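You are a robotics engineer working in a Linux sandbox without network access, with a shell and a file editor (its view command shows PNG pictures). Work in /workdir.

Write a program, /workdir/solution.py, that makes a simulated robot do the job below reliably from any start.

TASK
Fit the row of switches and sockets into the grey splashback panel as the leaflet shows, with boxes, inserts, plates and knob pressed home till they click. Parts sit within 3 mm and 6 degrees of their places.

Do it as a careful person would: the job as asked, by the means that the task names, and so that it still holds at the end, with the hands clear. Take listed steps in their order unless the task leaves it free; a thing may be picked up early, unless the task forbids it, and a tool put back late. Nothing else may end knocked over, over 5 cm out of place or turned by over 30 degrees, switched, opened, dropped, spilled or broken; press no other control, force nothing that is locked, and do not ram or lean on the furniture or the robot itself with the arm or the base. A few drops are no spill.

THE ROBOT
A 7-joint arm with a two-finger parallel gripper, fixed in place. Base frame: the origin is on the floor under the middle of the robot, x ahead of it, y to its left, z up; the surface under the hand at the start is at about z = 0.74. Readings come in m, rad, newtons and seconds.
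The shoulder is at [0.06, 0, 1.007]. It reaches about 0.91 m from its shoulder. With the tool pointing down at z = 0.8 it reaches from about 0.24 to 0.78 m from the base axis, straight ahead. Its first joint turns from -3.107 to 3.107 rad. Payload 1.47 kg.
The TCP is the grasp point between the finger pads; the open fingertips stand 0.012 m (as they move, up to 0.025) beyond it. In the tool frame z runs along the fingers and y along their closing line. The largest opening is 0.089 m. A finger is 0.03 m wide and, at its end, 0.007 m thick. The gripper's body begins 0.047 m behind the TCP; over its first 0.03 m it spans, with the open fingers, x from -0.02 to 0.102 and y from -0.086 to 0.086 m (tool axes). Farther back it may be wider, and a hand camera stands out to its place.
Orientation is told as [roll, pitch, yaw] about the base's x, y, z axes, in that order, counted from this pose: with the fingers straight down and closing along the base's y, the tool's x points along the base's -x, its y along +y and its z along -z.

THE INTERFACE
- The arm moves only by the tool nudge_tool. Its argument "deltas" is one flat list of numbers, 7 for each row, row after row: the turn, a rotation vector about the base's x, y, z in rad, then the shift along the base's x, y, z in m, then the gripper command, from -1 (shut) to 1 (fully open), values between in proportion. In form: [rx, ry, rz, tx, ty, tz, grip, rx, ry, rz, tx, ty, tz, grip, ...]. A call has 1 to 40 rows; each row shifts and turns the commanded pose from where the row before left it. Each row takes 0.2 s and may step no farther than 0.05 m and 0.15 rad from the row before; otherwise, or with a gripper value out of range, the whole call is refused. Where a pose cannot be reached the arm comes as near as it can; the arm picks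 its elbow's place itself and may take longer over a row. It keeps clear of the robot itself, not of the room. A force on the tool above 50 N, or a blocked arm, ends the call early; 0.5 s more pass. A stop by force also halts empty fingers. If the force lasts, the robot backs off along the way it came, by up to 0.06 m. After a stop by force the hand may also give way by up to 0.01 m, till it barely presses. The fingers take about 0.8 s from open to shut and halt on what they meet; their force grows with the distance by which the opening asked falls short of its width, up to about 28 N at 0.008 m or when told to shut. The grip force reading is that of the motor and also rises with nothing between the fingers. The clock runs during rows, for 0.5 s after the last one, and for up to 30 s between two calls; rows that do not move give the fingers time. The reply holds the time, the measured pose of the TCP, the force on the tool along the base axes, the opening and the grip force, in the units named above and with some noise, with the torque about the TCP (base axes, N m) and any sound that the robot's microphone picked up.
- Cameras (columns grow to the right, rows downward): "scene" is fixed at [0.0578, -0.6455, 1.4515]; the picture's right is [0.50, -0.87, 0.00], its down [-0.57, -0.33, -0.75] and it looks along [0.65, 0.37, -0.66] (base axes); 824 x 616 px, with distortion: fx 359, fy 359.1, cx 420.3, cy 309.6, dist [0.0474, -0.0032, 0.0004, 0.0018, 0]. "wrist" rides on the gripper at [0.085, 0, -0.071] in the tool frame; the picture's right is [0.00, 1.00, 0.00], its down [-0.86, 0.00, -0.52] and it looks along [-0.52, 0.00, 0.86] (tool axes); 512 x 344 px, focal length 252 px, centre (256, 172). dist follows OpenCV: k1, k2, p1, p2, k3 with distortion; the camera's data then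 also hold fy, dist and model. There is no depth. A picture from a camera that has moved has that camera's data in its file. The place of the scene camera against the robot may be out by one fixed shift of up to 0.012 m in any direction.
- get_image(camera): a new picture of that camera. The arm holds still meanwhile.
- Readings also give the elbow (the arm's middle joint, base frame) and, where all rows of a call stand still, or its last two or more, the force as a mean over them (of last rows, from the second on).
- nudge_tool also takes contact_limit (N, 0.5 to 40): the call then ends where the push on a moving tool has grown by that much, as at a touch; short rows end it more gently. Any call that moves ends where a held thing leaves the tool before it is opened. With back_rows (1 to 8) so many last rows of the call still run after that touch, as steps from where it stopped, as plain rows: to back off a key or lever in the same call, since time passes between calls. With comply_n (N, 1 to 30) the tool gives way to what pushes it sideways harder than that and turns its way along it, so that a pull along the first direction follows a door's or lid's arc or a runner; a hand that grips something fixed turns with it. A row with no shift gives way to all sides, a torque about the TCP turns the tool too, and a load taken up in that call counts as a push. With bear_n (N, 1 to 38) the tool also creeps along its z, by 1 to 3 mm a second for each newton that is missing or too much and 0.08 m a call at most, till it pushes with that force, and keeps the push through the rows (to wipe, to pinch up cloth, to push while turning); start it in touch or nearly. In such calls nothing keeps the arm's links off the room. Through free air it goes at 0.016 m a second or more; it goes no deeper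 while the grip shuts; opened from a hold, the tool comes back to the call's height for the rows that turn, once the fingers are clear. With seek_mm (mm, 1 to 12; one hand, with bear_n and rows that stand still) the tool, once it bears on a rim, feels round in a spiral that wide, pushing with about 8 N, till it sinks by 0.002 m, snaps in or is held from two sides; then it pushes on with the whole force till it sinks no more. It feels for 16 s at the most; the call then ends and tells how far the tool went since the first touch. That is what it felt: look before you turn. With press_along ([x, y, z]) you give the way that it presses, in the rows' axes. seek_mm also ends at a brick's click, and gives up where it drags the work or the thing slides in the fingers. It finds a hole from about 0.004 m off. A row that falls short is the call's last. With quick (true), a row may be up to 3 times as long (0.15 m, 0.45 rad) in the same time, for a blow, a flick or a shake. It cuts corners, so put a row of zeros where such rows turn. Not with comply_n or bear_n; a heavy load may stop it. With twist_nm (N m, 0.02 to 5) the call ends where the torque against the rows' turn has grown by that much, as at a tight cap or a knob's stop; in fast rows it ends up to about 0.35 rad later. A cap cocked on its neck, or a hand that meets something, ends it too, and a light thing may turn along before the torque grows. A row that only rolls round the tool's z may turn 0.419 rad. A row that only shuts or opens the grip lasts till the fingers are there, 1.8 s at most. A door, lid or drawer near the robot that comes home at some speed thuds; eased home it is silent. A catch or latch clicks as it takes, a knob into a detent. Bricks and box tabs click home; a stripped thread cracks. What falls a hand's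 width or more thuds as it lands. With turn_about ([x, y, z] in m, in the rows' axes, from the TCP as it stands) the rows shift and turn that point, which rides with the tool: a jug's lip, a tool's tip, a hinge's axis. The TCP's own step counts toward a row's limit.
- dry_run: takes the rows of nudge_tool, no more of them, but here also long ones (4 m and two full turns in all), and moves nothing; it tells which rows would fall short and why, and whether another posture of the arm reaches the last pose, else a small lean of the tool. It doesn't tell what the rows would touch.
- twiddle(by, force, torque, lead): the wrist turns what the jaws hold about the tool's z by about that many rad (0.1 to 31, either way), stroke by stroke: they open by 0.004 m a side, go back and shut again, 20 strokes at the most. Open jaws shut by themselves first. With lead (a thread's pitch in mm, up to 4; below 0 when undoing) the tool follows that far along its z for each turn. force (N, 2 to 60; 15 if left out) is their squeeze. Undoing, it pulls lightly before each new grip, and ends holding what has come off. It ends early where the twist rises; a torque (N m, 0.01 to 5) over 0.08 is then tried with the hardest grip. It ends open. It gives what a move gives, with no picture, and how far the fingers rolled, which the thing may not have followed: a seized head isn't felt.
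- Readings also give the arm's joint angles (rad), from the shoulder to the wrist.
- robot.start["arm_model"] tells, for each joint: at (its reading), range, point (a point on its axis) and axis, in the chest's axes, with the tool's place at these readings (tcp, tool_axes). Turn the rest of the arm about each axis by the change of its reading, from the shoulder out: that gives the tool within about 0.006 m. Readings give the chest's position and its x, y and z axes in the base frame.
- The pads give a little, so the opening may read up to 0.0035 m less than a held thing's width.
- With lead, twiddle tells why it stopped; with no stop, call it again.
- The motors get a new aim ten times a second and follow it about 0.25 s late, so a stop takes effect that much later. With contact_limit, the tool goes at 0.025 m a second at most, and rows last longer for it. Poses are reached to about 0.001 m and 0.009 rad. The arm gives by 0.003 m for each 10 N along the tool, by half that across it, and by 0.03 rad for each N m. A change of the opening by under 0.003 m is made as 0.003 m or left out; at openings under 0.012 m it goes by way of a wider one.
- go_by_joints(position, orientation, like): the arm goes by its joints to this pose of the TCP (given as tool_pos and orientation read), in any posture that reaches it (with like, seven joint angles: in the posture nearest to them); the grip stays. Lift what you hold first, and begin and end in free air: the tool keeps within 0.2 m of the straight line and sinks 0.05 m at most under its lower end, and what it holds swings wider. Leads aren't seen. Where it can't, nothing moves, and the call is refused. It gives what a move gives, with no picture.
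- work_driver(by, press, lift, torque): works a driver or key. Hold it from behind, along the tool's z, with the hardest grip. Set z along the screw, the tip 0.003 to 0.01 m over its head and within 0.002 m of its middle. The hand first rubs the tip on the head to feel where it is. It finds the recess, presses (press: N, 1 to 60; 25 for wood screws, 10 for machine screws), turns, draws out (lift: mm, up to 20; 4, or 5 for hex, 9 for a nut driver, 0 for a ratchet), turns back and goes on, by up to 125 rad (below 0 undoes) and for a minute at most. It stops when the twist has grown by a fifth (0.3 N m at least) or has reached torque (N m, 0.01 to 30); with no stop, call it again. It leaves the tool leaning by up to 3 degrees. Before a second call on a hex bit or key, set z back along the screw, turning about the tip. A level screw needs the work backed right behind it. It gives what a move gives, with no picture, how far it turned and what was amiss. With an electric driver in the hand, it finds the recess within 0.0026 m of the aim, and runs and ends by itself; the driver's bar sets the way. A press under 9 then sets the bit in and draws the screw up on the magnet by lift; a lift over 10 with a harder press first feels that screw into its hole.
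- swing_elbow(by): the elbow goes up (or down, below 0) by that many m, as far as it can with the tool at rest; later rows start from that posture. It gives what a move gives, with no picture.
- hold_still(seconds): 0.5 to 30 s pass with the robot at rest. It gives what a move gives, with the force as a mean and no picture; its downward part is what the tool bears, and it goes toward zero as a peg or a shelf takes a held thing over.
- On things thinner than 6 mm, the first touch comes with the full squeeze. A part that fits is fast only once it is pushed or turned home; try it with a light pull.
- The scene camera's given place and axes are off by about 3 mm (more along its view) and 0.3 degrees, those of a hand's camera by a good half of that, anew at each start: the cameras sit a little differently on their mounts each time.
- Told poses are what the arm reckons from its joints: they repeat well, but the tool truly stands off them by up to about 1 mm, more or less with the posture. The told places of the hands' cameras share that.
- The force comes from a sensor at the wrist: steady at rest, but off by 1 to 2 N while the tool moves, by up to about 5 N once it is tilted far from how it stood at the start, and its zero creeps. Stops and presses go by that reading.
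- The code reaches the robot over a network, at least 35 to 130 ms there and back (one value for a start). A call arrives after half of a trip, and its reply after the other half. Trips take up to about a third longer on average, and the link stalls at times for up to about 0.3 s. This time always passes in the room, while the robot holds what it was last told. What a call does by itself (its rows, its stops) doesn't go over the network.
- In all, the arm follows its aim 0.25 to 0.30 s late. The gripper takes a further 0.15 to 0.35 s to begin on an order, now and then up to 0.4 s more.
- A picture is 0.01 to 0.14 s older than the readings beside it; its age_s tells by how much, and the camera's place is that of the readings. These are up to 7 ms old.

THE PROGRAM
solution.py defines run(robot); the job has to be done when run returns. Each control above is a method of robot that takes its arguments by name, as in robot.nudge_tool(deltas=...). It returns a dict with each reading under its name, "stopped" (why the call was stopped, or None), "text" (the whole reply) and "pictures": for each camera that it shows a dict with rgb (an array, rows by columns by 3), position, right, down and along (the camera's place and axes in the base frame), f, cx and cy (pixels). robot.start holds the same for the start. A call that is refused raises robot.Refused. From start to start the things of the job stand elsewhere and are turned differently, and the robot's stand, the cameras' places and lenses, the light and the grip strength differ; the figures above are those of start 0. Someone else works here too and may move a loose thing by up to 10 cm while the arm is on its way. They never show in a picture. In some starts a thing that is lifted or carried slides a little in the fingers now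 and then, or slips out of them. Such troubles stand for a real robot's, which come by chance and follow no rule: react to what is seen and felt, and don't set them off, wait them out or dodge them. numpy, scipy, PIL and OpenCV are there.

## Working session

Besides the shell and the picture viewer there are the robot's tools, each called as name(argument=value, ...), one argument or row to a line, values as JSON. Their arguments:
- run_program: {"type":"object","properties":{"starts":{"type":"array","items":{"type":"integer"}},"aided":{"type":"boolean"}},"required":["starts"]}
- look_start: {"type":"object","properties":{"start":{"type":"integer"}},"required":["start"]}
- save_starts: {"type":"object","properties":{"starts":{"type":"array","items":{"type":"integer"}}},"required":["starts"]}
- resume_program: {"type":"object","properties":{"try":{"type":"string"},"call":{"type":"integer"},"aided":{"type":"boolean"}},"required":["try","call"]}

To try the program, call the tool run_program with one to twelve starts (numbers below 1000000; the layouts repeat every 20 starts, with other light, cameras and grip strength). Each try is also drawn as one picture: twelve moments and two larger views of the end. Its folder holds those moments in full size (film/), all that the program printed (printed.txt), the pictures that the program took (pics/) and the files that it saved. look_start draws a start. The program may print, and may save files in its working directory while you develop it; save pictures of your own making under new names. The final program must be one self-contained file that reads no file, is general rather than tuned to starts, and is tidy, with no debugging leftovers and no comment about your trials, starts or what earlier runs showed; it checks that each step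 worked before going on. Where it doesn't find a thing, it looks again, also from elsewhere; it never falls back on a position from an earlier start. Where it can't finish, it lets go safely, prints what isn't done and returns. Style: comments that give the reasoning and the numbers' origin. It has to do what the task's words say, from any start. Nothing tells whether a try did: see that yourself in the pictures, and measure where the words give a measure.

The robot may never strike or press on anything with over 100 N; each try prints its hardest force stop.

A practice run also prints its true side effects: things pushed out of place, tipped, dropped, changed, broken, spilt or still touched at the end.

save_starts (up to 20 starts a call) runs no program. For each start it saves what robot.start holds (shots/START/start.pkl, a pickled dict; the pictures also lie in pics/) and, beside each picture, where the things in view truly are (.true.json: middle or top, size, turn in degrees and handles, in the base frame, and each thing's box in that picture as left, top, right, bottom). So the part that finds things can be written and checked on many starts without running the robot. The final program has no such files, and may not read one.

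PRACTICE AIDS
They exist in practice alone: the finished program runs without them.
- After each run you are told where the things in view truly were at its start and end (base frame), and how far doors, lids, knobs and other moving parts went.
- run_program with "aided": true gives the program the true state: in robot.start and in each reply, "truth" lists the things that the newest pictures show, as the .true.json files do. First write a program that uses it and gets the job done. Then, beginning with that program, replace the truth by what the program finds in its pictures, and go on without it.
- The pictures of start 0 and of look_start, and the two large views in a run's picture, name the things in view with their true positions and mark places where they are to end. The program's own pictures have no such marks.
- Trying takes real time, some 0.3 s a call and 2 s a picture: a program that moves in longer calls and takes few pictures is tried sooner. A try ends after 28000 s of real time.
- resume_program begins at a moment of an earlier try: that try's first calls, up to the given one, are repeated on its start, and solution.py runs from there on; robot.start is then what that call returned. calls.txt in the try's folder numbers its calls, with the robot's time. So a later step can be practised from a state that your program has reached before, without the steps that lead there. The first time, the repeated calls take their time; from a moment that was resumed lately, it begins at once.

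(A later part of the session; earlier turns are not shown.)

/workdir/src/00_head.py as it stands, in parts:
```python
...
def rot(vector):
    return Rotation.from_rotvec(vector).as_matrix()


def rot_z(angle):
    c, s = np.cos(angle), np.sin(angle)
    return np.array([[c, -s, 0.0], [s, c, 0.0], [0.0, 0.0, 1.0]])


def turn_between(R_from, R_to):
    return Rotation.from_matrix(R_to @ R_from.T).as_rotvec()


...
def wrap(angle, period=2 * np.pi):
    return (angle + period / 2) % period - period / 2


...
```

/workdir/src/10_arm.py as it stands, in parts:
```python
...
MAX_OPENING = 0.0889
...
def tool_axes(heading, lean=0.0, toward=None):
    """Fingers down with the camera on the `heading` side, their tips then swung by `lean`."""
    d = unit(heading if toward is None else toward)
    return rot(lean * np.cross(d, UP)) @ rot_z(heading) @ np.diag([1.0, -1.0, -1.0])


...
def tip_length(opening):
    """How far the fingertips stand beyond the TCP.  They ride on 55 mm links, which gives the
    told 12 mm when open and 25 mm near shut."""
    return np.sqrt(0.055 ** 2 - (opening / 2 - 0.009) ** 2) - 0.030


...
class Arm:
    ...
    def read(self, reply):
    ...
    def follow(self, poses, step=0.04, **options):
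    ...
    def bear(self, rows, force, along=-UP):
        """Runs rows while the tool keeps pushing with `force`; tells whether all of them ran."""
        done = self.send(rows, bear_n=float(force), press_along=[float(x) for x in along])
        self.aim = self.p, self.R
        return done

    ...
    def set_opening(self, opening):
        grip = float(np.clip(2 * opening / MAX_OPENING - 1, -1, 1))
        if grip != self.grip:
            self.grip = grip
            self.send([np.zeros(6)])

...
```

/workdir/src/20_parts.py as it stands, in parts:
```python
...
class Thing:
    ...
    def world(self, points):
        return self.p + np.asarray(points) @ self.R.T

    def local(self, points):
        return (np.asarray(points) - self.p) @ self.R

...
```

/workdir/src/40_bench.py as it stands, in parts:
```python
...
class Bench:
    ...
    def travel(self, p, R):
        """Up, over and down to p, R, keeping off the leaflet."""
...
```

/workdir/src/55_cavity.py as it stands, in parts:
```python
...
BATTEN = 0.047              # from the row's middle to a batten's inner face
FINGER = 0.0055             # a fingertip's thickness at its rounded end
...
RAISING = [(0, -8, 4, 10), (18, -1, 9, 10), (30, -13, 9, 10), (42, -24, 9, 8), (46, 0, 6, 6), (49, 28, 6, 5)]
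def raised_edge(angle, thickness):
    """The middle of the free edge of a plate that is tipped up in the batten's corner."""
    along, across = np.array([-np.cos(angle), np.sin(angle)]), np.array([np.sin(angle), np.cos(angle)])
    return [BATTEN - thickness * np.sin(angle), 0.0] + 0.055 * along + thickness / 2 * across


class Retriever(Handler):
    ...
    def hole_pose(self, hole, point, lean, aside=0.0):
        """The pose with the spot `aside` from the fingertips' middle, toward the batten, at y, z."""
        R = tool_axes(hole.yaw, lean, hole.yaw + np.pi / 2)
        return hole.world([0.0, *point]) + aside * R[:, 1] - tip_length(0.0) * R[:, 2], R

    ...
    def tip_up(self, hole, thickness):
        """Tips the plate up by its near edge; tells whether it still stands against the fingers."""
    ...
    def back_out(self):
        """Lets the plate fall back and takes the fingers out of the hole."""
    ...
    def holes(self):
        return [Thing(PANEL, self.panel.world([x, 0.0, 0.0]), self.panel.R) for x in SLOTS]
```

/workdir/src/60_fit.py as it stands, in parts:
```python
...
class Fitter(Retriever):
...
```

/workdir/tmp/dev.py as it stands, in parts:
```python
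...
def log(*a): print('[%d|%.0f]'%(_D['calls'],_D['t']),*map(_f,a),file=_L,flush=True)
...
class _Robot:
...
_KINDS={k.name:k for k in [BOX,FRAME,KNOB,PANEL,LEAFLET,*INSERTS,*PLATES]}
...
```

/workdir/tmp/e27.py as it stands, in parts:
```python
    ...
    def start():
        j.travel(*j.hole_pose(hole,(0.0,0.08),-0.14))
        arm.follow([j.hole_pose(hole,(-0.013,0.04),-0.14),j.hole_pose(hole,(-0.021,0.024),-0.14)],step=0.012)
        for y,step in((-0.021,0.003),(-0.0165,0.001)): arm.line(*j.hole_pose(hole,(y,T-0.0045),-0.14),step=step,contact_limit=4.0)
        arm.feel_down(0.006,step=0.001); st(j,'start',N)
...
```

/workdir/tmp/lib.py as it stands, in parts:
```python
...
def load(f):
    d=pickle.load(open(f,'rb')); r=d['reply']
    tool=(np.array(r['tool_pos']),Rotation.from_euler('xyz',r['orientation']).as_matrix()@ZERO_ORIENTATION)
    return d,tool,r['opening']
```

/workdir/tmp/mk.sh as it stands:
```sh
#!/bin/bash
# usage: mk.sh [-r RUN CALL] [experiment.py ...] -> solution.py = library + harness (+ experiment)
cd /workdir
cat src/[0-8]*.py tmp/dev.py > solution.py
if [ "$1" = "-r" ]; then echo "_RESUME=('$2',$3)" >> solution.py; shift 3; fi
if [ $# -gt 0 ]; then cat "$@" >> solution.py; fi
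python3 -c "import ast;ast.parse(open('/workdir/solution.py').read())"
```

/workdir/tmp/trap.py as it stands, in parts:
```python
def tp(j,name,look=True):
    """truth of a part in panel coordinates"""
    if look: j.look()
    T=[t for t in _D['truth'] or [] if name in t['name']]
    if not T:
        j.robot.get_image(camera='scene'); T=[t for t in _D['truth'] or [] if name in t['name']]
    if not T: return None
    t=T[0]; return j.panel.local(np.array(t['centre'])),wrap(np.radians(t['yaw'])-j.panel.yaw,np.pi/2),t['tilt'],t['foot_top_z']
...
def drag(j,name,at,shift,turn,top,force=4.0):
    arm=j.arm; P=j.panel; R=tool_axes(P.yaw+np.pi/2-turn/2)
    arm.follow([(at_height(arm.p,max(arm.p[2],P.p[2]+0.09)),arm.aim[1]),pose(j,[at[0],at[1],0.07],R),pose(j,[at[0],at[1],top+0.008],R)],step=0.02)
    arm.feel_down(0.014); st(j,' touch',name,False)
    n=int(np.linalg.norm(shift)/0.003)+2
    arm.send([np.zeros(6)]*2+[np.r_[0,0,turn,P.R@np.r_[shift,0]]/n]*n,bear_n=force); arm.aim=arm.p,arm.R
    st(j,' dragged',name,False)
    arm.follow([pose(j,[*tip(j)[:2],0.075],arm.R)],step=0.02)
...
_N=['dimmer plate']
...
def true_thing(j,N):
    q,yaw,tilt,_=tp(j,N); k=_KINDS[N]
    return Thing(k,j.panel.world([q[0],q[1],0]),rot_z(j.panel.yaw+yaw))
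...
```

```bash
cd /workdir; ls; ls runs | tail -30; ls shots | head -30; cat start0/pics/000_scene.true.json 2>/dev/null | head -c 1500
```

```text
pics
runs
shots
solution.py
src
start0
tmp
048_start131
049_start131
050_start131
051_start131
052_start131
053_start131
054_start131
055_start131
056_start131
057_start131
058_start131
059_start131
060_start160
060_start170
060_start171
060_start173
060_start174
060_start178
060_start190
060_start193
061_start190
061_start193
061_start194
061_start198
062_start193
063_start193
064_start193
065_start193
066_start193
067_start193
0
1
10
11
12
13
14
15
16
17
18
19
2
3
4
5
6
7
8
9
```

View /workdir/start0/pics/000_scene.png

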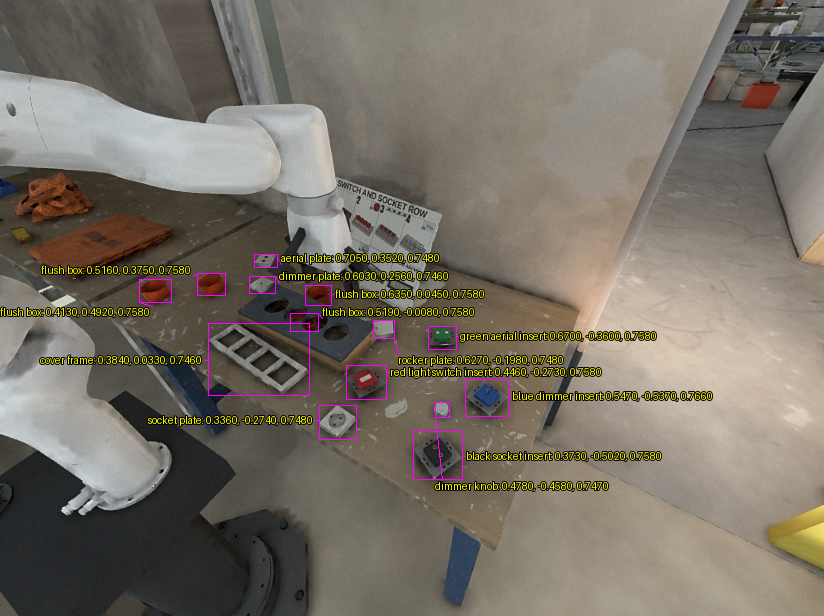

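```bash
cd /workdir; python3 -c "
import cv2,glob
im=cv2.imread('shots/0/pics/'+sorted(__import__('os').listdir('shots/0/pics'))[0]) if False else None
import pickle
s=pickle.load(open('shots/0/start.pkl','rb'))
im=s['pictures']['scene']['rgb'][:,:,::-1]
c=cv2.resize(im[260:400,220:410],None,fx=5,fy=5,interpolation=cv2.INTER_CUBIC)
cv2.imwrite('tmp/m.png',c)
"; tmp/L 067 | tail -60
```

```text
[129|0] plate -0 19 1
[135|254]    arc [0, -8] [-10.4   8.8] gap 2.3 angle 2 [ -3.3 -13.    6.4]
[136|257]    arc [18, -1] [-7.8 22.6] gap 0.2 angle 16 [-1.7 -9.5  1.7]
[137|259] STOPPED nudge_tool stopped in row 9: the force on the tool passed its limit at 50 N (the readings are from after the stop); the commanded pose is now the measured one
[137|259] ATTEMPT False
[140|262] plate -0 19 -2
[146|272]    arc [0, -8] [-9.4  9.4] gap 1.2 angle 2 [ -1.3 -10.4   4.7]
[147|274]    arc [18, -1] [-6.7 23.5] gap 1.1 angle 17 [-0.2 -9.3  1.5]
[148|277]    arc [30, -13] [-1.4 37.1] gap 1.2 angle 35 [-0.3 -7.1  3.6]
[149|279]    arc [42, -24] [ 5.7 46.7] gap 0.2 angle 50 [ 0.9 -3.1  3.3]
[150|281]    arc [46, 0] [10.1 48.7] gap 1.1 angle 56 [ 0.  -5.1  6.2]
[151|283]    arc [49, 28] [12.9 51.7] gap 0.2 angle 60 [-0.2 -3.4  5.8]
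[151|283] ATTEMPT True
[154|286] plate -1 15 0
[159|298] plate -0 20 0
[165|310]    arc [0, -8] [-9.6  9.1] gap 1.4 angle 2 [ -1.1 -10.7   4.4]
[166|313]    arc [18, -1] [-6.2 24.3] gap 1.4 angle 18 [  0.3 -10.8   2.4]
[167|315]    arc [30, -13] [ 1.4 36.5] gap 3.9 angle 36 [ 0.2  0.3 -0.1]
[167|315] ATTEMPT False
[170|318] plate 1 20 0
[176|328]    arc [0, -8] [-9.1  9.4] gap 0.9 angle 2 [ -1.7 -11.1   7.1]
[177|331]    arc [18, -1] [-6.5 23.1] gap 1.4 angle 17 [ -0.1 -10.2   1.8]
[178|333]    arc [30, -13] [ 1.6 35.2] gap 4.8 angle 35 [ 0.1  0.1 -0.1]
[178|333] ATTEMPT False
[181|336] plate 4 19 1
[186|348] plate 4 20 0
[191|357] plate 4 20 0
[196|365] plate 3 20 0
[202|378]    arc [0, -8] [-9.2  9.5] gap 1.0 angle 2 [ -1.8 -11.    6.3]
[203|381]    arc [18, -1] [-6.6 22.8] gap 1.4 angle 17 [  0.3 -10.9   1.4]
[204|383]    arc [30, -13] [-2.2 36.7] gap 0.8 angle 34 [ 0.2 -7.2  3.9]
[205|386]    arc [42, -24] [ 5.1 45.9] gap 0.5 angle 48 [-0.1 -3.8  3.9]
[206|388]    arc [46, 0] [ 9.6 48.2] gap 1.3 angle 54 [-0.8 -6.1  7.1]
[207|390]    arc [49, 28] [11.5 50.8] gap 0.2 angle 58 [-0.4 -3.4  4.9]
[207|390] ATTEMPT True
```

View /workdir/tmp/m.png

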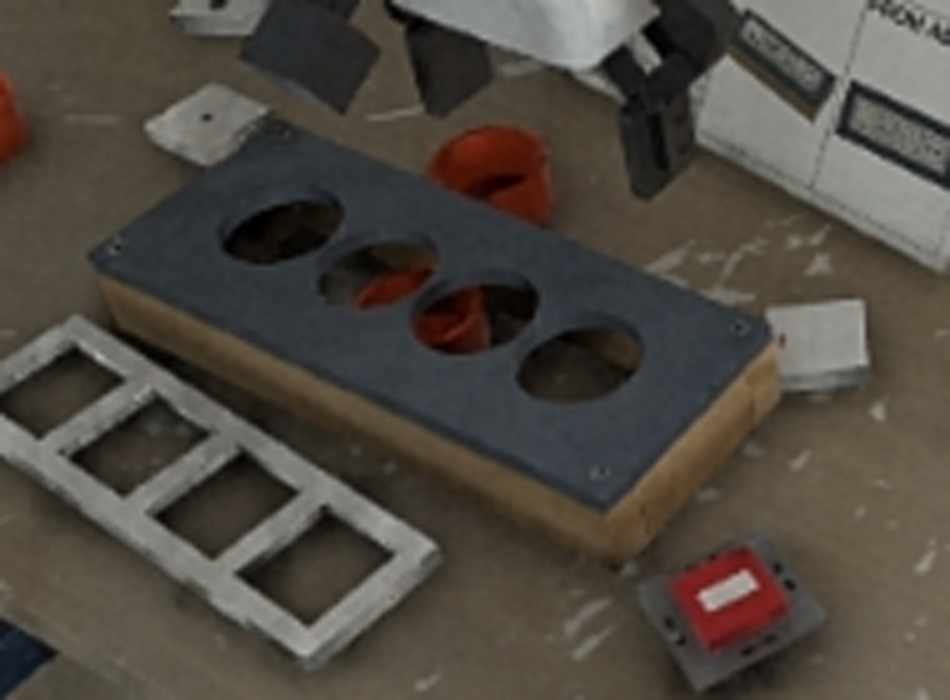

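```bash
cd /workdir; cat > tmp/e32.py <<'EOF'
import re
def run(robot):
    j=Fitter(_Robot(robot)); arm=j.arm; P=j.panel
    name,i=_CASE; _N[0]=name; T=_KINDS[name].outlines[0].top; n=0
    for _ in range(4*len(_VARS)):
        t=true_thing(j,name); hole=min(j.holes(),key=lambda h:np.linalg.norm(h.p-t.p)); x,y,_=hole.local(t.p); a=wrap(t.yaw-hole.yaw,np.pi/2)
        if abs(x)>0.0045 or abs(a)>0.07 or y<0.0165:
            ok=abs(x)<0.005 and abs(a)<0.1; j.drag(hole,t,np.array([-1.1*x,(0.023 if ok else 0.008)-y]),-a); continue
        tag,sched=_VARS[n]; RAISING[:]=sched
        ok=j.tip_up(hole,T); s=arm.reply['stopped'] or ''
        log('ATTEMPT',tag,'at %.0f %.0f %.0f'%(x*1e3,y*1e3,np.degrees(a)),ok,re.findall(r'row \d+|at \d+ N',s)); j.back_out(); n+=1
        if n==len(_VARS): break
EOF
cat > tmp/v.py <<'EOF'
_CASE=('socket plate',1)
_VARS=[('cur',[(0, -8, 4, 10), (18, -1, 9, 10), (30, -13, 9, 10), (42, -24, 9, 8)])]*8
EOF
tmp/mk.sh -r 061_start190 248 tmp/trap.py tmp/e32.py tmp/v.py
```

```text
(no output)
```

resume_program(
  try="061_start190",
  call=248,
  aided=true,
)

```text
start 190: the program ran to its end; ended at 588 s after 90 calls; force stops 1, the hardest at 50 N; side effects: none; picture: runs/068_start190/film.png
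truly, at the start (base frame, m): cover frame middle [0.431, 0.12, 0.746], turned -48.0 degrees; flush box middle [0.335, 0.426, 0.758], turned 164.0 degrees; flush box middle [0.2, 0.41, 0.758], turned -132.0 degrees; flush box middle [0.247, 0.309, 0.758], turned -175.0 degrees; flush box middle [0.19, 0.554, 0.758], turned -70.0 degrees; red light switch insert middle [0.709, 0.039, 0.758], turned -123.0 degrees; blue dimmer insert middle [0.582, -0.05, 0.766], turned -78.0 degrees; black socket insert middle [0.864, -0.128, 0.758], turned -138.0 degrees; green aerial insert middle [0.738, -0.161, 0.758], turned 67.0 degrees; rocker plate middle [0.857, -0.012, 0.748], turned 124.0 degrees; dimmer plate middle [0.522, 0.398, 0.746], turned -120.0 degrees; socket plate middle [0.45, 0.295, 0.748], turned 73.0 degrees; aerial plate middle [0.412, 0.583, 0.748], turned 158.0 degrees; dimmer knob middle [0.79, -0.047, 0.747], turned -175.0 degrees
truly, at the end (base frame, m): cover frame middle [0.431, 0.12, 0.746], turned -48.0 degrees; flush box middle [0.335, 0.426, 0.758], turned 164.0 degrees; flush box middle [0.2, 0.41, 0.758], turned -132.0 degrees; flush box middle [0.247, 0.309, 0.758], turned -175.0 degrees; flush box middle [0.19, 0.554, 0.758], turned -70.0 degrees; red light switch insert middle [0.709, 0.039, 0.758], turned -123.0 degrees; dimmer plate middle [0.522, 0.398, 0.746], turned -120.0 degrees; socket plate middle [0.475, 0.283, 0.748], turned 47.0 degrees; aerial plate middle [0.412, 0.583, 0.748], turned 158.0 degrees; leaflet middle [0.745, 0.425, 0.873], turned -50.0 degrees
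```

```bash
cd /workdir; tmp/L "" "ATTEMPT|arc \[30"
```

```text
[257|466] ATTEMPT cur at -1 17 2 False ['row 9', 'at 50 N']
[270|485]    arc [30, -13] [-0.2 35.1] gap 3.3 angle 33 [1.  0.3 0. ]
[270|485] ATTEMPT cur at -4 18 0 False []
[281|502]    arc [30, -13] [ 0.2 36.2] gap 3.1 angle 35 [ 0.5  0.6 -0.2]
[281|502] ATTEMPT cur at -2 18 0 False []
[292|518]    arc [30, -13] [-0.7 36.1] gap 2.4 angle 34 [ 0.7  0.6 -0.4]
[292|518] ATTEMPT cur at -1 18 1 False []
[303|535]    arc [30, -13] [-0.3 35.1] gap 3.3 angle 33 [-0.1  0.4 -0.4]
[303|535] ATTEMPT cur at 1 18 0 False []
[314|552]    arc [30, -13] [-0.4 36. ] gap 2.7 angle 34 [0.4 0.4 0. ]
[314|552] ATTEMPT cur at 2 18 0 False []
[325|568]    arc [30, -13] [-0.8 35.5] gap 2.6 angle 34 [ 0.4  0.3 -0.2]
[325|568] ATTEMPT cur at 2 18 0 False []
[336|585]    arc [30, -13] [-0.5 35.3] gap 2.9 angle 34 [ 0.5  0.6 -0.3]
[336|585] ATTEMPT cur at 2 18 0 False []
```

```bash
cd /workdir; cat > tmp/v.py <<'EOF'
_CASE=('socket plate',1)
A=('fast',[(0, -8, 4, 10), (18, -1, 9, 10), (42, -14, 3, 10)])
B=('lean+',[(0, -8, 4, 10), (18, 0, 9, 10), (30, 8, 6, 10), (42, 14, 6, 8)])
C=('lean0',[(0, -8, 4, 10), (18, -1, 9, 10), (30, -1, 6, 10), (42, -1, 6, 8)])
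_VARS=[A,B,C]*4
EOF
tmp/mk.sh -r 061_start190 248 tmp/trap.py tmp/e32.py tmp/v.py
```

```text
(no output)
```

resume_program(
  try="061_start190",
  call=248,
  aided=true,
)

```text
start 190: the program ran to its end; ended at 730 s after 170 calls; force stops 3, the hardest at 50 N; side effects: none; picture: runs/069_start190/film.png
truly, at the start (base frame, m): cover frame middle [0.431, 0.12, 0.746], turned -48.0 degrees; flush box middle [0.335, 0.426, 0.758], turned 164.0 degrees; flush box middle [0.2, 0.41, 0.758], turned -132.0 degrees; flush box middle [0.247, 0.309, 0.758], turned -175.0 degrees; flush box middle [0.19, 0.554, 0.758], turned -70.0 degrees; red light switch insert middle [0.709, 0.039, 0.758], turned -123.0 degrees; blue dimmer insert middle [0.582, -0.05, 0.766], turned -78.0 degrees; black socket insert middle [0.864, -0.128, 0.758], turned -138.0 degrees; green aerial insert middle [0.738, -0.161, 0.758], turned 67.0 degrees; rocker plate middle [0.857, -0.012, 0.748], turned 124.0 degrees; dimmer plate middle [0.522, 0.398, 0.746], turned -120.0 degrees; socket plate middle [0.45, 0.295, 0.748], turned 73.0 degrees; aerial plate middle [0.412, 0.583, 0.748], turned 158.0 degrees; dimmer knob middle [0.79, -0.047, 0.747], turned -175.0 degrees
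truly, at the end (base frame, m): cover frame middle [0.431, 0.12, 0.746], turned -48.0 degrees; flush box middle [0.335, 0.426, 0.758], turned 164.0 degrees; flush box middle [0.2, 0.41, 0.758], turned -132.0 degrees; flush box middle [0.247, 0.309, 0.758], turned -175.0 degrees; flush box middle [0.19, 0.554, 0.758], turned -70.0 degrees; black socket insert middle [0.864, -0.128, 0.758], turned -138.0 degrees; dimmer plate middle [0.522, 0.398, 0.746], turned -120.0 degrees; socket plate middle [0.477, 0.282, 0.748], turned 45.0 degrees; aerial plate middle [0.412, 0.583, 0.748], turned 158.0 degrees; leaflet middle [0.745, 0.425, 0.873], turned -50.0 degrees
```

```bash
cd /workdir; tmp/L "" "ATTEMPT|arc \[(30|42)"
```

```text
[257|465]    arc [42, -14] [ 4.7 45.3] gap 0.7 angle 48 [0.4 0.3 0. ]
[257|465] ATTEMPT fast at -1 17 2 False []
[278|504]    arc [30, 8] [-4.1 35.3] gap 0.3 angle 32 [  0.8 -10.3   5.8]
[279|505]    arc [42, 14] [17.2 37.7] gap 14.2 angle 56 [0.3 0.  0. ]
[279|505] ATTEMPT lean+ at 1 18 0 False []
[290|522]    arc [30, -1] [ 0.9 36.3] gap 3.7 angle 36 [-0.  2.  1.]
[291|524]    arc [42, -1] [18.8 36.8] gap 15.7 angle 58 [ 0.2  0.2 -0.1]
[291|524] ATTEMPT lean0 at 1 18 0 False []
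[302|539]    arc [42, -14] [ 4.6 44.3] gap 1.4 angle 47 [-0.2  0.5 -0.6]
[302|539] ATTEMPT fast at 1 18 0 False []
[323|577]    arc [30, 8] [ 2.4 35.1] gap 5.5 angle 36 [ 0.1 -0.5 -0.8]
[323|577] ATTEMPT lean+ at 2 18 0 False []
[334|594]    arc [30, -1] [-4.7 35.5] gap 0.8 angle 32 [ 1.5 -9.4  3.7]
[335|595]    arc [42, -1] [18.8 36.6] gap 15.9 angle 58 [ 0.3  0.4 -0.3]
[335|595] ATTEMPT lean0 at 4 18 0 False []
[346|611]    arc [42, -14] [ 3.5 45.8] gap 0.5 angle 47 [ 0.4 -2.4  3.4]
[346|611] ATTEMPT fast at 4 18 0 True []
[357|628] ATTEMPT lean+ at 4 18 0 False ['row 6', 'at 50 N']
[378|666]    arc [30, -1] [ 0.  34.5] gap 3.8 angle 33 [0.8 0.5 0. ]
[378|666] ATTEMPT lean0 at 1 18 0 False []
[394|694] ATTEMPT fast at 4 18 0 False ['row 3', 'at 50 N']
[405|711] ATTEMPT lean+ at 1 18 0 False ['row 6', 'at 50 N']
[416|727]    arc [30, -1] [ 0.4 36.1] gap 3.3 angle 35 [0.4 0.1 0.2]
[416|727] ATTEMPT lean0 at 4 18 0 False []
```

```bash
cd /workdir; cat > tmp/e33.py <<'EOF'
import re
def edge_pt(a,T,H): return np.array([BATTEN-(T-H)*np.sin(a)-0.055*np.cos(a),0.055*np.sin(a)+H*np.cos(a)])
def side_pose(hole,pt,lean,x=0.0,opening=0.0):
    R=tool_axes(hole.yaw+np.pi/2,lean)
    return hole.world([x,*pt])-R@[0.015,0,tip_length(opening)],R
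def rows_of(poses): return [np.r_[turn_between(a[1],b[1]),b[0]-a[0]] for a,b in zip(poses,poses[1:])]
def side_raise(j,hole,T,F,H=0.003,opening=0.008,name=None,fine=False):
    arm=j.arm; arm.set_opening(opening); L=-0.13
    j.travel(*side_pose(hole,(0.012,0.075),L,0,opening))
    arm.follow([side_pose(hole,(0.002,0.05),L,0,opening),side_pose(hole,(-0.008,0.022),L,0,opening)],step=0.012)
    ok=arm.follow([side_pose(hole,(-0.0115,0.012),L,0,opening),side_pose(hole,(-0.0115,H),L,0,opening)],step=0.003,contact_limit=4.0)
    def where(): return hole.local(arm.p+arm.R@[0.015,0,tip_length(arm.opening)])[1:]*1e3
    if not ok: log('  blocked',where(),hole.R.T@arm.force); return False
    last=(0,np.degrees(L))
    for a,l,n in [(0,np.degrees(L),4),(20,-4,8),(26,-2,3),(36,0,5),(45,0,4)] if not fine else [(0,np.degrees(L),4),(20,-4,8)]+[(a,-2,2) for a in range(22,44,2)]:
        S=np.radians(np.linspace(last,(a,l),n+1)); last=(a,l)
        slope=max(S[:,0].mean()-0.2,0)
        if not arm.bear(rows_of([side_pose(hole,edge_pt(u,T,H),v,0,opening) for u,v in S]),F,hole.R@[0,np.cos(slope),-np.sin(slope)]): log('  stop at',a); return False
        t=tp(j,name) if (fine or a in(26,45)) else None
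        if t or np.linalg.norm(arm.force)<1.5: log('   side',a,where(),hole.R.T@arm.force,t and (t[0][1:]*1e3,t[2],t[3]))
        if np.linalg.norm(arm.force)<1.5: return False
    return True
def run(robot):
    j=Fitter(_Robot(robot)); arm=j.arm; P=j.panel
    name,i=_CASE; _N[0]=name; T=_KINDS[name].outlines[0].top; n=0
    for _ in range(4*len(_VARS)):
        t=true_thing(j,name); hole=min(j.holes(),key=lambda h:np.linalg.norm(h.p-t.p)); x,y,_=hole.local(t.p); a=wrap(t.yaw-hole.yaw,np.pi/2)
        if abs(x)>0.0065 or abs(a)>0.07 or y<0.0165:
            ok=abs(x)<0.007 and abs(a)<0.1; j.drag(hole,t,np.array([-1.1*x,(0.023 if ok else 0.008)-y]),-a); continue
        tag,fn,kw=_VARS[n]
        ok=fn(j,hole,T,name=name,**kw); s=arm.reply['stopped'] or ''
        log('ATTEMPT',tag,'at %.0f %.0f %.0f'%(x*1e3,y*1e3,np.degrees(a)),ok,re.findall(r'row \d+|at \d+ N',s)); j.back_out(); n+=1
        if n==len(_VARS): break
EOF
cat > tmp/v.py <<'EOF'
_CASE=('socket plate',1)
_VARS=[('side6fine',side_raise,dict(F=6,fine=True))]+[('side6',side_raise,dict(F=6)),('side10',side_raise,dict(F=10))]*2
EOF
tmp/mk.sh -r 061_start190 248 tmp/trap.py tmp/e33.py tmp/v.py
```

```text
(no output)
```

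resume_program(
  try="061_start190",
  call=248,
  aided=true,
)

```text
start 190: the program ran to its end; ended at 506 s after 45 calls; force stops 0; side effects: none; picture: runs/070_start190/film.png
truly, at the start (base frame, m): cover frame middle [0.431, 0.12, 0.746], turned -48.0 degrees; flush box middle [0.335, 0.426, 0.758], turned 164.0 degrees; flush box middle [0.2, 0.41, 0.758], turned -132.0 degrees; flush box middle [0.247, 0.309, 0.758], turned -175.0 degrees; flush box middle [0.19, 0.554, 0.758], turned -70.0 degrees; red light switch insert middle [0.709, 0.039, 0.758], turned -123.0 degrees; blue dimmer insert middle [0.582, -0.05, 0.766], turned -78.0 degrees; black socket insert middle [0.864, -0.128, 0.758], turned -138.0 degrees; green aerial insert middle [0.738, -0.161, 0.758], turned 67.0 degrees; rocker plate middle [0.857, -0.012, 0.748], turned 124.0 degrees; dimmer plate middle [0.522, 0.398, 0.746], turned -120.0 degrees; socket plate middle [0.45, 0.295, 0.748], turned 73.0 degrees; aerial plate middle [0.412, 0.583, 0.748], turned 158.0 degrees; dimmer knob middle [0.79, -0.047, 0.747], turned -175.0 degrees
truly, at the end (base frame, m): cover frame middle [0.431, 0.12, 0.746], turned -48.0 degrees; flush box middle [0.335, 0.426, 0.758], turned 164.0 degrees; flush box middle [0.2, 0.41, 0.758], turned -132.0 degrees; flush box middle [0.247, 0.309, 0.758], turned -175.0 degrees; flush box middle [0.19, 0.554, 0.758], turned -70.0 degrees; blue dimmer insert middle [0.582, -0.05, 0.766], turned -78.0 degrees; green aerial insert middle [0.738, -0.161, 0.758], turned 67.0 degrees; dimmer plate middle [0.522, 0.398, 0.746], turned -120.0 degrees; socket plate middle [0.473, 0.284, 0.748], turned 47.0 degrees; aerial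 plate middle [0.412, 0.583, 0.748], turned 158.0 degrees; leaflet middle [0.745, 0.425, 0.873], turned -50.0 degrees
```

```bash
cd /workdir; tmp/L "" "" 160
```

```text
[253|456]   blocked [-7.4 19.3] [ 0.1  2.8 -2.8]
[253|456] ATTEMPT side6fine at -1 17 2 False ['row 3']
[262|467]   blocked [-7.3 19.6] [ 0.8  4.9 -3.4]
[262|467] ATTEMPT side6 at -1 17 2 False ['row 3']
[271|478]   blocked [-7.4 19.4] [ 0.4  3.8 -4.5]
[271|478] ATTEMPT side10 at -1 17 2 False ['row 3']
[280|489]   blocked [-7.4 17.6] [ 0.8  5.2 -5.8]
[280|489] ATTEMPT side6 at -1 17 2 False ['row 4']
[289|500]   blocked [-6.8 22.6] [ 0.8  4.3 -3.6]
[289|500] ATTEMPT side10 at -1 17 2 False ['row 3']
```

```bash
cd /workdir; python3 - <<'EOF'
s=open('tmp/e33.py').read()
s=s.replace("L=-0.13","L=-0.24")
s=s.replace("side_pose(hole,(0.012,0.075),L,0,opening)","side_pose(hole,(0.009,0.075),L,0,opening)").replace("(0.002,0.05)","(0.000,0.05)").replace("(-0.008,0.022)","(-0.009,0.024)").replace("(-0.0115,0.012)","(-0.012,0.016)").replace("(-0.0115,H)","(-0.0145,H)")
s=s.replace("(20,-4,8),(26,-2,3),(36,0,5),(45,0,4)","(20,-10,8),(26,-8,3),(36,-5,5),(45,0,4)").replace("(20,-4,8)]+[(a,-2,2)","(20,-10,8)]+[(a,-8,2)")
open('tmp/e33.py','w').write(s)
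EOF
tmp/mk.sh -r 061_start190 248 tmp/trap.py tmp/e33.py tmp/v.py
```

```text
(no output)
```

resume_program(
  try="061_start190",
  call=248,
  aided=true,
)

```text
start 190: the program ran to its end; ended at 505 s after 45 calls; force stops 0; side effects: none; picture: runs/071_start190/film.png
truly, at the start (base frame, m): cover frame middle [0.431, 0.12, 0.746], turned -48.0 degrees; flush box middle [0.335, 0.426, 0.758], turned 164.0 degrees; flush box middle [0.2, 0.41, 0.758], turned -132.0 degrees; flush box middle [0.247, 0.309, 0.758], turned -175.0 degrees; flush box middle [0.19, 0.554, 0.758], turned -70.0 degrees; red light switch insert middle [0.709, 0.039, 0.758], turned -123.0 degrees; blue dimmer insert middle [0.582, -0.05, 0.766], turned -78.0 degrees; black socket insert middle [0.864, -0.128, 0.758], turned -138.0 degrees; green aerial insert middle [0.738, -0.161, 0.758], turned 67.0 degrees; rocker plate middle [0.857, -0.012, 0.748], turned 124.0 degrees; dimmer plate middle [0.522, 0.398, 0.746], turned -120.0 degrees; socket plate middle [0.45, 0.295, 0.748], turned 73.0 degrees; aerial plate middle [0.412, 0.583, 0.748], turned 158.0 degrees; dimmer knob middle [0.79, -0.047, 0.747], turned -175.0 degrees
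truly, at the end (base frame, m): cover frame middle [0.431, 0.12, 0.746], turned -48.0 degrees; flush box middle [0.335, 0.426, 0.758], turned 164.0 degrees; flush box middle [0.2, 0.41, 0.758], turned -132.0 degrees; flush box middle [0.247, 0.309, 0.758], turned -175.0 degrees; flush box middle [0.19, 0.554, 0.758], turned -70.0 degrees; red light switch insert middle [0.709, 0.039, 0.758], turned -123.0 degrees; blue dimmer insert middle [0.582, -0.05, 0.766], turned -78.0 degrees; black socket insert middle [0.864, -0.128, 0.758], turned -138.0 degrees; green aerial insert middle [0.738, -0.161, 0.758], turned 67.0 degrees; dimmer plate middle [0.522, 0.398, 0.746], turned -120.0 degrees; socket plate middle [0.473, 0.284, 0.748], turned 47.0 degrees; aerial plate middle [0.412, 0.583, 0.748], turned 158.0 degrees; dimmer knob middle [0.79, -0.047, 0.747], turned -175.0 degrees; leaflet middle [0.745, 0.425, 0.873], turned -50.0 degrees
```

```bash
cd /workdir; tmp/L "" "" 160
```

```text
[253|456]   blocked [-8.8 23. ] [ 0.3  2.3 -3.4]
[253|456] ATTEMPT side6fine at -1 17 2 False ['row 2']
[262|467]   blocked [-10.2  16.9] [ 0.6  3.4 -5. ]
[262|467] ATTEMPT side6 at -1 17 2 False ['row 4']
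[271|478]   blocked [-10.4  16. ] [ 0.2  2.2 -2.8]
[271|478] ATTEMPT side10 at -1 17 2 False ['row 5']
[280|489]   blocked [-8.7 22.3] [ 0.8  2.9 -3.9]
[280|489] ATTEMPT side6 at -1 17 2 False ['row 3']
[289|500]   blocked [-9.2 21.5] [ 0.3  2.4 -3.8]
[289|500] ATTEMPT side10 at -1 17 2 False ['row 3']
```

```bash
cd /workdir; python3 - <<'EOF'
s=open('tmp/e33.py').read()
s=s.replace("L=-0.24","L=-0.38")
s=s.replace("side_pose(hole,(0.009,0.075),L,0,opening)","side_pose(hole,(0.012,0.075),L,0,opening)").replace("(0.000,0.05)","(0.004,0.05)").replace("(-0.009,0.024)","(-0.008,0.024)").replace("(-0.012,0.016)","(-0.012,0.017)").replace("(-0.0145,H)","(-0.0165,H)")
s=s.replace("(20,-10,8),(26,-8,3),(36,-5,5),(45,0,4)","(20,-18,8),(26,-16,3),(36,-10,5),(45,0,4)").replace("(20,-10,8)]+[(a,-8,2)","(20,-18,8)]+[(a,-16,2)")
open('tmp/e33.py','w').write(s)
EOF
tmp/mk.sh -r 061_start190 248 tmp/trap.py tmp/e33.py tmp/v.py
```

```text
(no output)
```

resume_program(
  try="061_start190",
  call=248,
  aided=true,
)

```text
start 190: the program crashed; ended at 481 s after 38 calls; force stops 3, the hardest at 65 N; side effects: row socket face is still touched; picture: runs/072_start190/film.png
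truly, at the start (base frame, m): cover frame middle [0.431, 0.12, 0.746], turned -48.0 degrees; flush box middle [0.335, 0.426, 0.758], turned 164.0 degrees; flush box middle [0.2, 0.41, 0.758], turned -132.0 degrees; flush box middle [0.247, 0.309, 0.758], turned -175.0 degrees; flush box middle [0.19, 0.554, 0.758], turned -70.0 degrees; red light switch insert middle [0.709, 0.039, 0.758], turned -123.0 degrees; blue dimmer insert middle [0.582, -0.05, 0.766], turned -78.0 degrees; black socket insert middle [0.864, -0.128, 0.758], turned -138.0 degrees; green aerial insert middle [0.738, -0.161, 0.758], turned 67.0 degrees; rocker plate middle [0.857, -0.012, 0.748], turned 124.0 degrees; dimmer plate middle [0.522, 0.398, 0.746], turned -120.0 degrees; socket plate middle [0.45, 0.295, 0.748], turned 73.0 degrees; aerial plate middle [0.412, 0.583, 0.748], turned 158.0 degrees; dimmer knob middle [0.79, -0.047, 0.747], turned -175.0 degrees
truly, at the end (base frame, m): cover frame middle [0.431, 0.12, 0.746], turned -48.0 degrees; flush box middle [0.335, 0.426, 0.758], turned 164.0 degrees; flush box middle [0.2, 0.41, 0.758], turned -132.0 degrees; flush box middle [0.247, 0.309, 0.758], turned -175.0 degrees; flush box middle [0.19, 0.554, 0.758], turned -70.0 degrees; red light switch insert middle [0.709, 0.039, 0.758], turned -123.0 degrees; blue dimmer insert middle [0.582, -0.05, 0.766], turned -78.0 degrees; green aerial insert middle [0.738, -0.161, 0.758], turned 67.0 degrees; dimmer plate middle [0.522, 0.398, 0.746], turned -120.0 degrees; socket plate middle [0.474, 0.285, 0.761], turned 45.0 degrees; aerial plate middle [0.412, 0.583, 0.748], turned 158.0 degrees; dimmer knob middle [0.79, -0.047, 0.747], turned -175.0 degrees; leaflet middle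 [0.745, 0.425, 0.873], turned -50.0 degrees
Traceback (most recent call last):
  File "solution.py", line 1662, in run
    ok=fn(j,hole,T,name=name,**kw); s=arm.reply['stopped'] or ''
  File "solution.py", line 1640, in side_raise
    j.travel(*side_pose(hole,(0.012,0.075),L,0,opening))
    ~~~~~~~~^^^^^^^^^^^^^^^^^^^^^^^^^^^^^^^^^^^^^^^^^^^^
  File "solution.py", line 848, in travel
    raise Trouble("the arm was stopped on its way")
<run_path>.Trouble: the arm was stopped on its way
```

```bash
cd /workdir; tmp/L "" "" 160
```

```text
[255|459]    side 0 [-14.    2.3] [ 0.6 -7.2  4.4] (array([18.4,  8. ]), 0, [0.74, 0.755])
[257|461]    side 20 [-10.5  19.4] [ 0.8 -3.   0.3] (array([17.7, 17. ]), 19, [0.741, 0.773])
[259|462]    side 22 [-10.4  19.4] [ 0.6 -5.9  0.3] (array([17.7, 17. ]), 19, [0.741, 0.773])
[261|463]    side 24 [-10.4  20.5] [ 0.6 -4.2 -2.7] (array([17.7, 17. ]), 20, [0.741, 0.774])
[263|464]    side 26 [-10.2  20.9] [ 0.5 -6.4 -4.2] (array([17.7, 18. ]), 20, [0.741, 0.774])
[265|465]    side 28 [-10.1  21.5] [ 1.1 -5.8 -5.1] (array([17.7, 18. ]), 21, [0.741, 0.775])
[267|466]    side 30 [-10.1  21.5] [ 0.7 -6.5 -8.6] (array([17.7, 18. ]), 21, [0.741, 0.775])
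[269|467]    side 32 [-10.1  21.8] [ 0.6 -9.6 -8.1] (array([17.7, 18. ]), 22, [0.741, 0.775])
[271|468]    side 34 [-10.   22.3] [  0.6  -8.9 -10.9] (array([17.7, 18. ]), 22, [0.741, 0.776])
[273|469]    side 36 [-9.8 22.7] [  0.6 -10.1 -11.2] (array([17.7, 18. ]), 23, [0.741, 0.776])
[275|470]    side 38 [-9.3 24. ] [  0.7 -12.8 -10.9] (array([17.7, 19. ]), 24, [0.741, 0.777])
[277|472]    side 40 [-9.2 24.5] [  0.6 -12.2 -12.9] (array([17.7, 19. ]), 25, [0.74, 0.778])
[279|473]    side 42 [-9.2 25. ] [  0.7 -13.2 -13.8] (array([17.7, 19. ]), 26, [0.74, 0.778])
[279|473] ATTEMPT side6fine at -1 17 2 True []
[281|476] STOPPED nudge_tool stopped in row 5: the force on the tool passed its limit at 65 N (the readings are from after the stop); the commanded pose is now 
[283|479] STOPPED nudge_tool stopped in row 2: the force on the tool passed its limit at 59 N (the readings are from after the stop); the commanded pose is now 
[286|481] STOPPED nudge_tool stopped in row 3: the force on the tool passed its limit at 60 N (the readings are from after the stop); the commanded pose is now 
```

```bash
cd /workdir; cat > tmp/e34.py <<'EOF'
def face_raise(j,hole,T,F,name=None,fine=False,opening=0.0,sway=0.0,wob=0.0,roll=0.0,sched=None):
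    arm=j.arm; arm.set_opening(0.0)
    RAISING[:]=[(0,-8,4,10),(18,-1,9,10)]
    if not j.tip_up(hole,T): return False
    def where(): return hole.local(arm.p+arm.R@[0,-FINGER-arm.opening/2,tip_length(arm.opening)])[1:]*1e3
    last=(18,-1)
    if opening:
        arm.grip=float(2*opening/MAX_OPENING-1); arm.bear([np.zeros(6)]*6,F,hole.R@[0,np.cos(0.2),-np.sin(0.2)]); log('   opened',arm.opening*1e3,where(),hole.R.T@arm.force)
    for a,l,n in sched or ([(a,-1,2) for a in range(19,36)] if fine else [(34,-1,16),(42,-1,4)]):
        S=np.radians(np.linspace(last,(a,l),n+1)); last=(a,l)
        slope=max(S[:,0].mean()-0.14,0)
        poses=[j.hole_pose(hole,raised_edge(u,T),v,FINGER+opening/2) for u,v in S]
        for k in range(1,n):
            p,R=poses[k]; s=np.sin(k*np.pi/2); c=p+R@[0,-FINGER,tip_length(0)]
            Q=rot_z(wob*s)@rot(roll*s*(hole.R@[0,np.cos(slope),-np.sin(slope)]))
            poses[k]=(c+Q@(p-c)+hole.R@[sway*s,0,0],Q@R)
        if not arm.bear(rows_of(poses),F,hole.R@[0,np.cos(slope),-np.sin(slope)]): log('  stop at',a); return False
        t=tp(j,name) if fine else None
        if t or np.linalg.norm(arm.force)<1.5: log('   face',a,where(),hole.R.T@arm.force,t and (t[0]*1e3,t[2],t[3]))
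        if np.linalg.norm(arm.force)<1.5: return False
    return True
EOF
cat > tmp/v.py <<'EOF'
_CASE=('socket plate',1)
_VARS=[('fine',face_raise,dict(F=9,fine=True))]+[('sway',face_raise,dict(F=9,sway=0.003)),('roll',face_raise,dict(F=9,roll=0.05)),('open',face_raise,dict(F=9,opening=0.014))]*2
EOF
tmp/mk.sh -r 061_start190 248 tmp/trap.py tmp/e33.py tmp/e34.py tmp/v.py
```

```text
(no output)
```

resume_program(
  try="061_start190",
  call=248,
  aided=true,
)

```text
start 190: the program ran to its end; ended at 632 s after 119 calls; force stops 2, the hardest at 118 N; side effects: none; picture: runs/073_start190/film.png
truly, at the start (base frame, m): cover frame middle [0.431, 0.12, 0.746], turned -48.0 degrees; flush box middle [0.335, 0.426, 0.758], turned 164.0 degrees; flush box middle [0.2, 0.41, 0.758], turned -132.0 degrees; flush box middle [0.247, 0.309, 0.758], turned -175.0 degrees; flush box middle [0.19, 0.554, 0.758], turned -70.0 degrees; red light switch insert middle [0.709, 0.039, 0.758], turned -123.0 degrees; blue dimmer insert middle [0.582, -0.05, 0.766], turned -78.0 degrees; black socket insert middle [0.864, -0.128, 0.758], turned -138.0 degrees; green aerial insert middle [0.738, -0.161, 0.758], turned 67.0 degrees; rocker plate middle [0.857, -0.012, 0.748], turned 124.0 degrees; dimmer plate middle [0.522, 0.398, 0.746], turned -120.0 degrees; socket plate middle [0.45, 0.295, 0.748], turned 73.0 degrees; aerial plate middle [0.412, 0.583, 0.748], turned 158.0 degrees; dimmer knob middle [0.79, -0.047, 0.747], turned -175.0 degrees
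truly, at the end (base frame, m): cover frame middle [0.431, 0.12, 0.746], turned -48.0 degrees; flush box middle [0.335, 0.426, 0.758], turned 164.0 degrees; flush box middle [0.2, 0.41, 0.758], turned -132.0 degrees; flush box middle [0.247, 0.309, 0.758], turned -175.0 degrees; flush box middle [0.19, 0.554, 0.758], turned -70.0 degrees; red light switch insert middle [0.709, 0.039, 0.758], turned -123.0 degrees; dimmer plate middle [0.522, 0.398, 0.746], turned -120.0 degrees; socket plate middle [0.471, 0.285, 0.748], turned 41.0 degrees; aerial plate middle [0.412, 0.583, 0.748], turned 158.0 degrees; leaflet middle [0.745, 0.425, 0.873], turned -50.0 degrees
```

```bash
cd /workdir; tmp/L "" "" 160 | grep -v arc
```

```text
[258|465]    face 19 [-7.7 25.2] [-1.  -9.1  2.1] (array([-36.2,  17. ,  16. ]), 17, [0.74, 0.771])
[260|466]    face 20 [-7.5 25.9] [-1.1 -8.8  2.4] (array([-35.5,  17.7,  16. ]), 18, [0.74, 0.772])
[262|467]    face 21 [-7.2 26.8] [-1.  -8.6  2.5] (array([-35.5,  17.7,  16. ]), 19, [0.74, 0.773])
[264|468]    face 22 [-7.  27.6] [-0.9 -8.7  2.4] (array([-35.5,  17.7,  17. ]), 20, [0.74, 0.774])
[266|469]    face 23 [-6.7 28.6] [-1.  -8.9  2.4] (array([-35.5,  17.7,  17. ]), 21, [0.74, 0.775])
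[268|470]    face 24 [-6.2 29.7] [-0.9 -8.7  2.5] (array([-35.5,  17.7,  18. ]), 23, [0.74, 0.776])
[270|471]    face 25 [-5.8 31.3] [ 0.2 -8.3  2.8] (array([-35.5,  17.7,  19. ]), 24, [0.74, 0.777])
[272|472]    face 26 [-5.7 31.3] [ 0.2 -8.3  2.8] (array([-35.5,  17.7,  19. ]), 24, [0.74, 0.777])
[274|474]    face 27 [-5.5 31.6] [-1.  -8.8  3.1] (array([-35.5,  17.7,  19. ]), 25, [0.74, 0.777])
[276|475]    face 28 [-4.5 33.6] [ 0.6 -7.8  3.7] (array([-35.5,  17.7,  19. ]), 27, [0.74, 0.779])
[277|476] STOPPED nudge_tool stopped in row 2: the force on the tool passed its limit at 118 N (the readings are from after the stop); the commanded pose is now
[277|476]   stop at 29
[277|476] ATTEMPT fine at -1 17 2 False ['row 2', 'at 118 N']
[295|510]    face 34 [10.3 36. ] [ 0.4  0.1 -0.3] None
[295|510] ATTEMPT sway at 1 17 0 False []
[306|528]    face 34 [ 9.4 37.1] [0.2 0.2 0.1] None
[306|528] ATTEMPT roll at 1 17 1 False []
[317|544]    opened 15.2000 [ 6.9 23.4] [ 0.  -8.1  3.1]
[319|550] ATTEMPT open at -1 18 0 True []
[332|571]    face 34 [ 9.3 36.2] [0.4 0.4 0. ] None
[332|571] ATTEMPT sway at 1 18 0 False []
[343|588] STOPPED nudge_tool stopped in row 13: the force on the tool passed its limit at 50 N (the readings are from after the stop); the commanded pose is now
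[343|588]   stop at 34
[343|588] ATTEMPT roll at -2 18 0 False ['row 13', 'at 50 N']
[361|621]    opened 15.2000 [ 6.6 23. ] [-0.9 -7.6  2.3]
[363|626] ATTEMPT open at -2 18 0 True []
```

```bash
cd /workdir; python3 - <<'EOF'
s=open('tmp/e34.py').read()
s=s.replace("log('   opened',arm.opening*1e3,where(),hole.R.T@arm.force)","log('   opened',arm.opening*1e3,where(),hole.R.T@arm.force,tp(j,name))")
s=s.replace("    return True\n","    log('   end',arm.opening*1e3,where(),hole.R.T@arm.force,tp(j,name)); return True\n")
open('tmp/e34.py','w').write(s)
EOF
cat > tmp/v.py <<'EOF'
_CASE=('socket plate',1)
_VARS=[('open',face_raise,dict(F=9,opening=0.014))]*3
EOF
tmp/mk.sh -r 061_start190 248 tmp/trap.py tmp/e33.py tmp/e34.py tmp/v.py
```

```text
(no output)
```

resume_program(
  try="061_start190",
  call=248,
  aided=true,
)

```text
start 190: the program ran to its end; ended at 558 s after 61 calls; force stops 0; side effects: none; picture: runs/074_start190/film.png
truly, at the start (base frame, m): cover frame middle [0.431, 0.12, 0.746], turned -48.0 degrees; flush box middle [0.335, 0.426, 0.758], turned 164.0 degrees; flush box middle [0.2, 0.41, 0.758], turned -132.0 degrees; flush box middle [0.247, 0.309, 0.758], turned -175.0 degrees; flush box middle [0.19, 0.554, 0.758], turned -70.0 degrees; red light switch insert middle [0.709, 0.039, 0.758], turned -123.0 degrees; blue dimmer insert middle [0.582, -0.05, 0.766], turned -78.0 degrees; black socket insert middle [0.864, -0.128, 0.758], turned -138.0 degrees; green aerial insert middle [0.738, -0.161, 0.758], turned 67.0 degrees; rocker plate middle [0.857, -0.012, 0.748], turned 124.0 degrees; dimmer plate middle [0.522, 0.398, 0.746], turned -120.0 degrees; socket plate middle [0.45, 0.295, 0.748],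 turned 73.0 degrees; aerial plate middle [0.412, 0.583, 0.748], turned 158.0 degrees; dimmer knob middle [0.79, -0.047, 0.747], turned -175.0 degrees
truly, at the end (base frame, m): cover frame middle [0.431, 0.12, 0.746], turned -48.0 degrees; flush box middle [0.335, 0.426, 0.758], turned 164.0 degrees; flush box middle [0.2, 0.41, 0.758], turned -132.0 degrees; flush box middle [0.247, 0.309, 0.758], turned -175.0 degrees; flush box middle [0.19, 0.554, 0.758], turned -70.0 degrees; dimmer plate middle [0.522, 0.398, 0.746], turned -120.0 degrees; socket plate middle [0.469, 0.278, 0.748], turned 45.0 degrees; aerial plate middle [0.412, 0.583, 0.748], turned 158.0 degrees; leaflet middle [0.745, 0.425, 0.873], turned -50.0 degrees
```

```bash
cd /workdir; tmp/L "" "" 200; tmp/Z 8
```

```text
[255|462]    arc [0, -8] [-10.5   9.5] gap 2.2 angle 2 [ -1.3 -10.    5.3]
[256|464]    arc [18, -1] [-7.9 24. ] gap 0.2 angle 18 [ -1.4 -10.6   2.6]
[258|466]    opened 15.2000 [ 6.2 23. ] [-1.  -9.7  3.6] (array([-0.,  0.,  0.]), np.float64(0.0011780685597044815), 20, [0.74, 0.774])
[261|472]    end 12.8000 [27.  31.5] [ -0.4 -10.6  -3.3] (array([-0.,  0.,  0.]), np.float64(0.018631361079648023), 0, [0.74, 0.755])
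[261|472] ATTEMPT open at -1 17 2 True []
[277|500]    arc [0, -8] [-11.    8.9] gap 2.8 angle 2 [ -1.5 -10.    5.4]
[278|503]    arc [18, -1] [-7.9 23.5] gap 0.1 angle 17 [ -0.7 -10.    1.7]
[280|505]    opened 15.6000 [ 7.1 23.1] [-1.2 -8.3  3.5] (array([-0.,  0.,  0.]), np.float64(0.0011780685597044815), 22, [0.74, 0.774])
[283|512]    end 12.4000 [18.7 43.9] [-0.5 -7.1  9. ] (array([-0.,  0.,  0.]), np.float64(0.0011780685597044815), 55, [0.74, 0.793])
[283|512] ATTEMPT open at 1 18 0 True []
[299|540]    arc [0, -8] [-10.9   9.2] gap 2.7 angle 2 [ -2.4 -10.9   5.1]
[300|543]    arc [18, -1] [-7.8 23.6] gap 0.1 angle 17 [-1.  -9.2  1.4]
[302|545]    opened 15.2000 [ 6.8 23.7] [ 0.1 -7.6  2.4] (array([-0.,  0.,  0.]), np.float64(0.0011780685597044815), 22, [0.74, 0.775])
[305|551]    end 14.8000 [19.5 42.2] [-0.4 -5.9  5.4] (array([-0.,  0.,  0.]), np.float64(0.0011780685597044815), 49, [0.74, 0.791])
[305|551] ATTEMPT open at 1 18 0 True []
```

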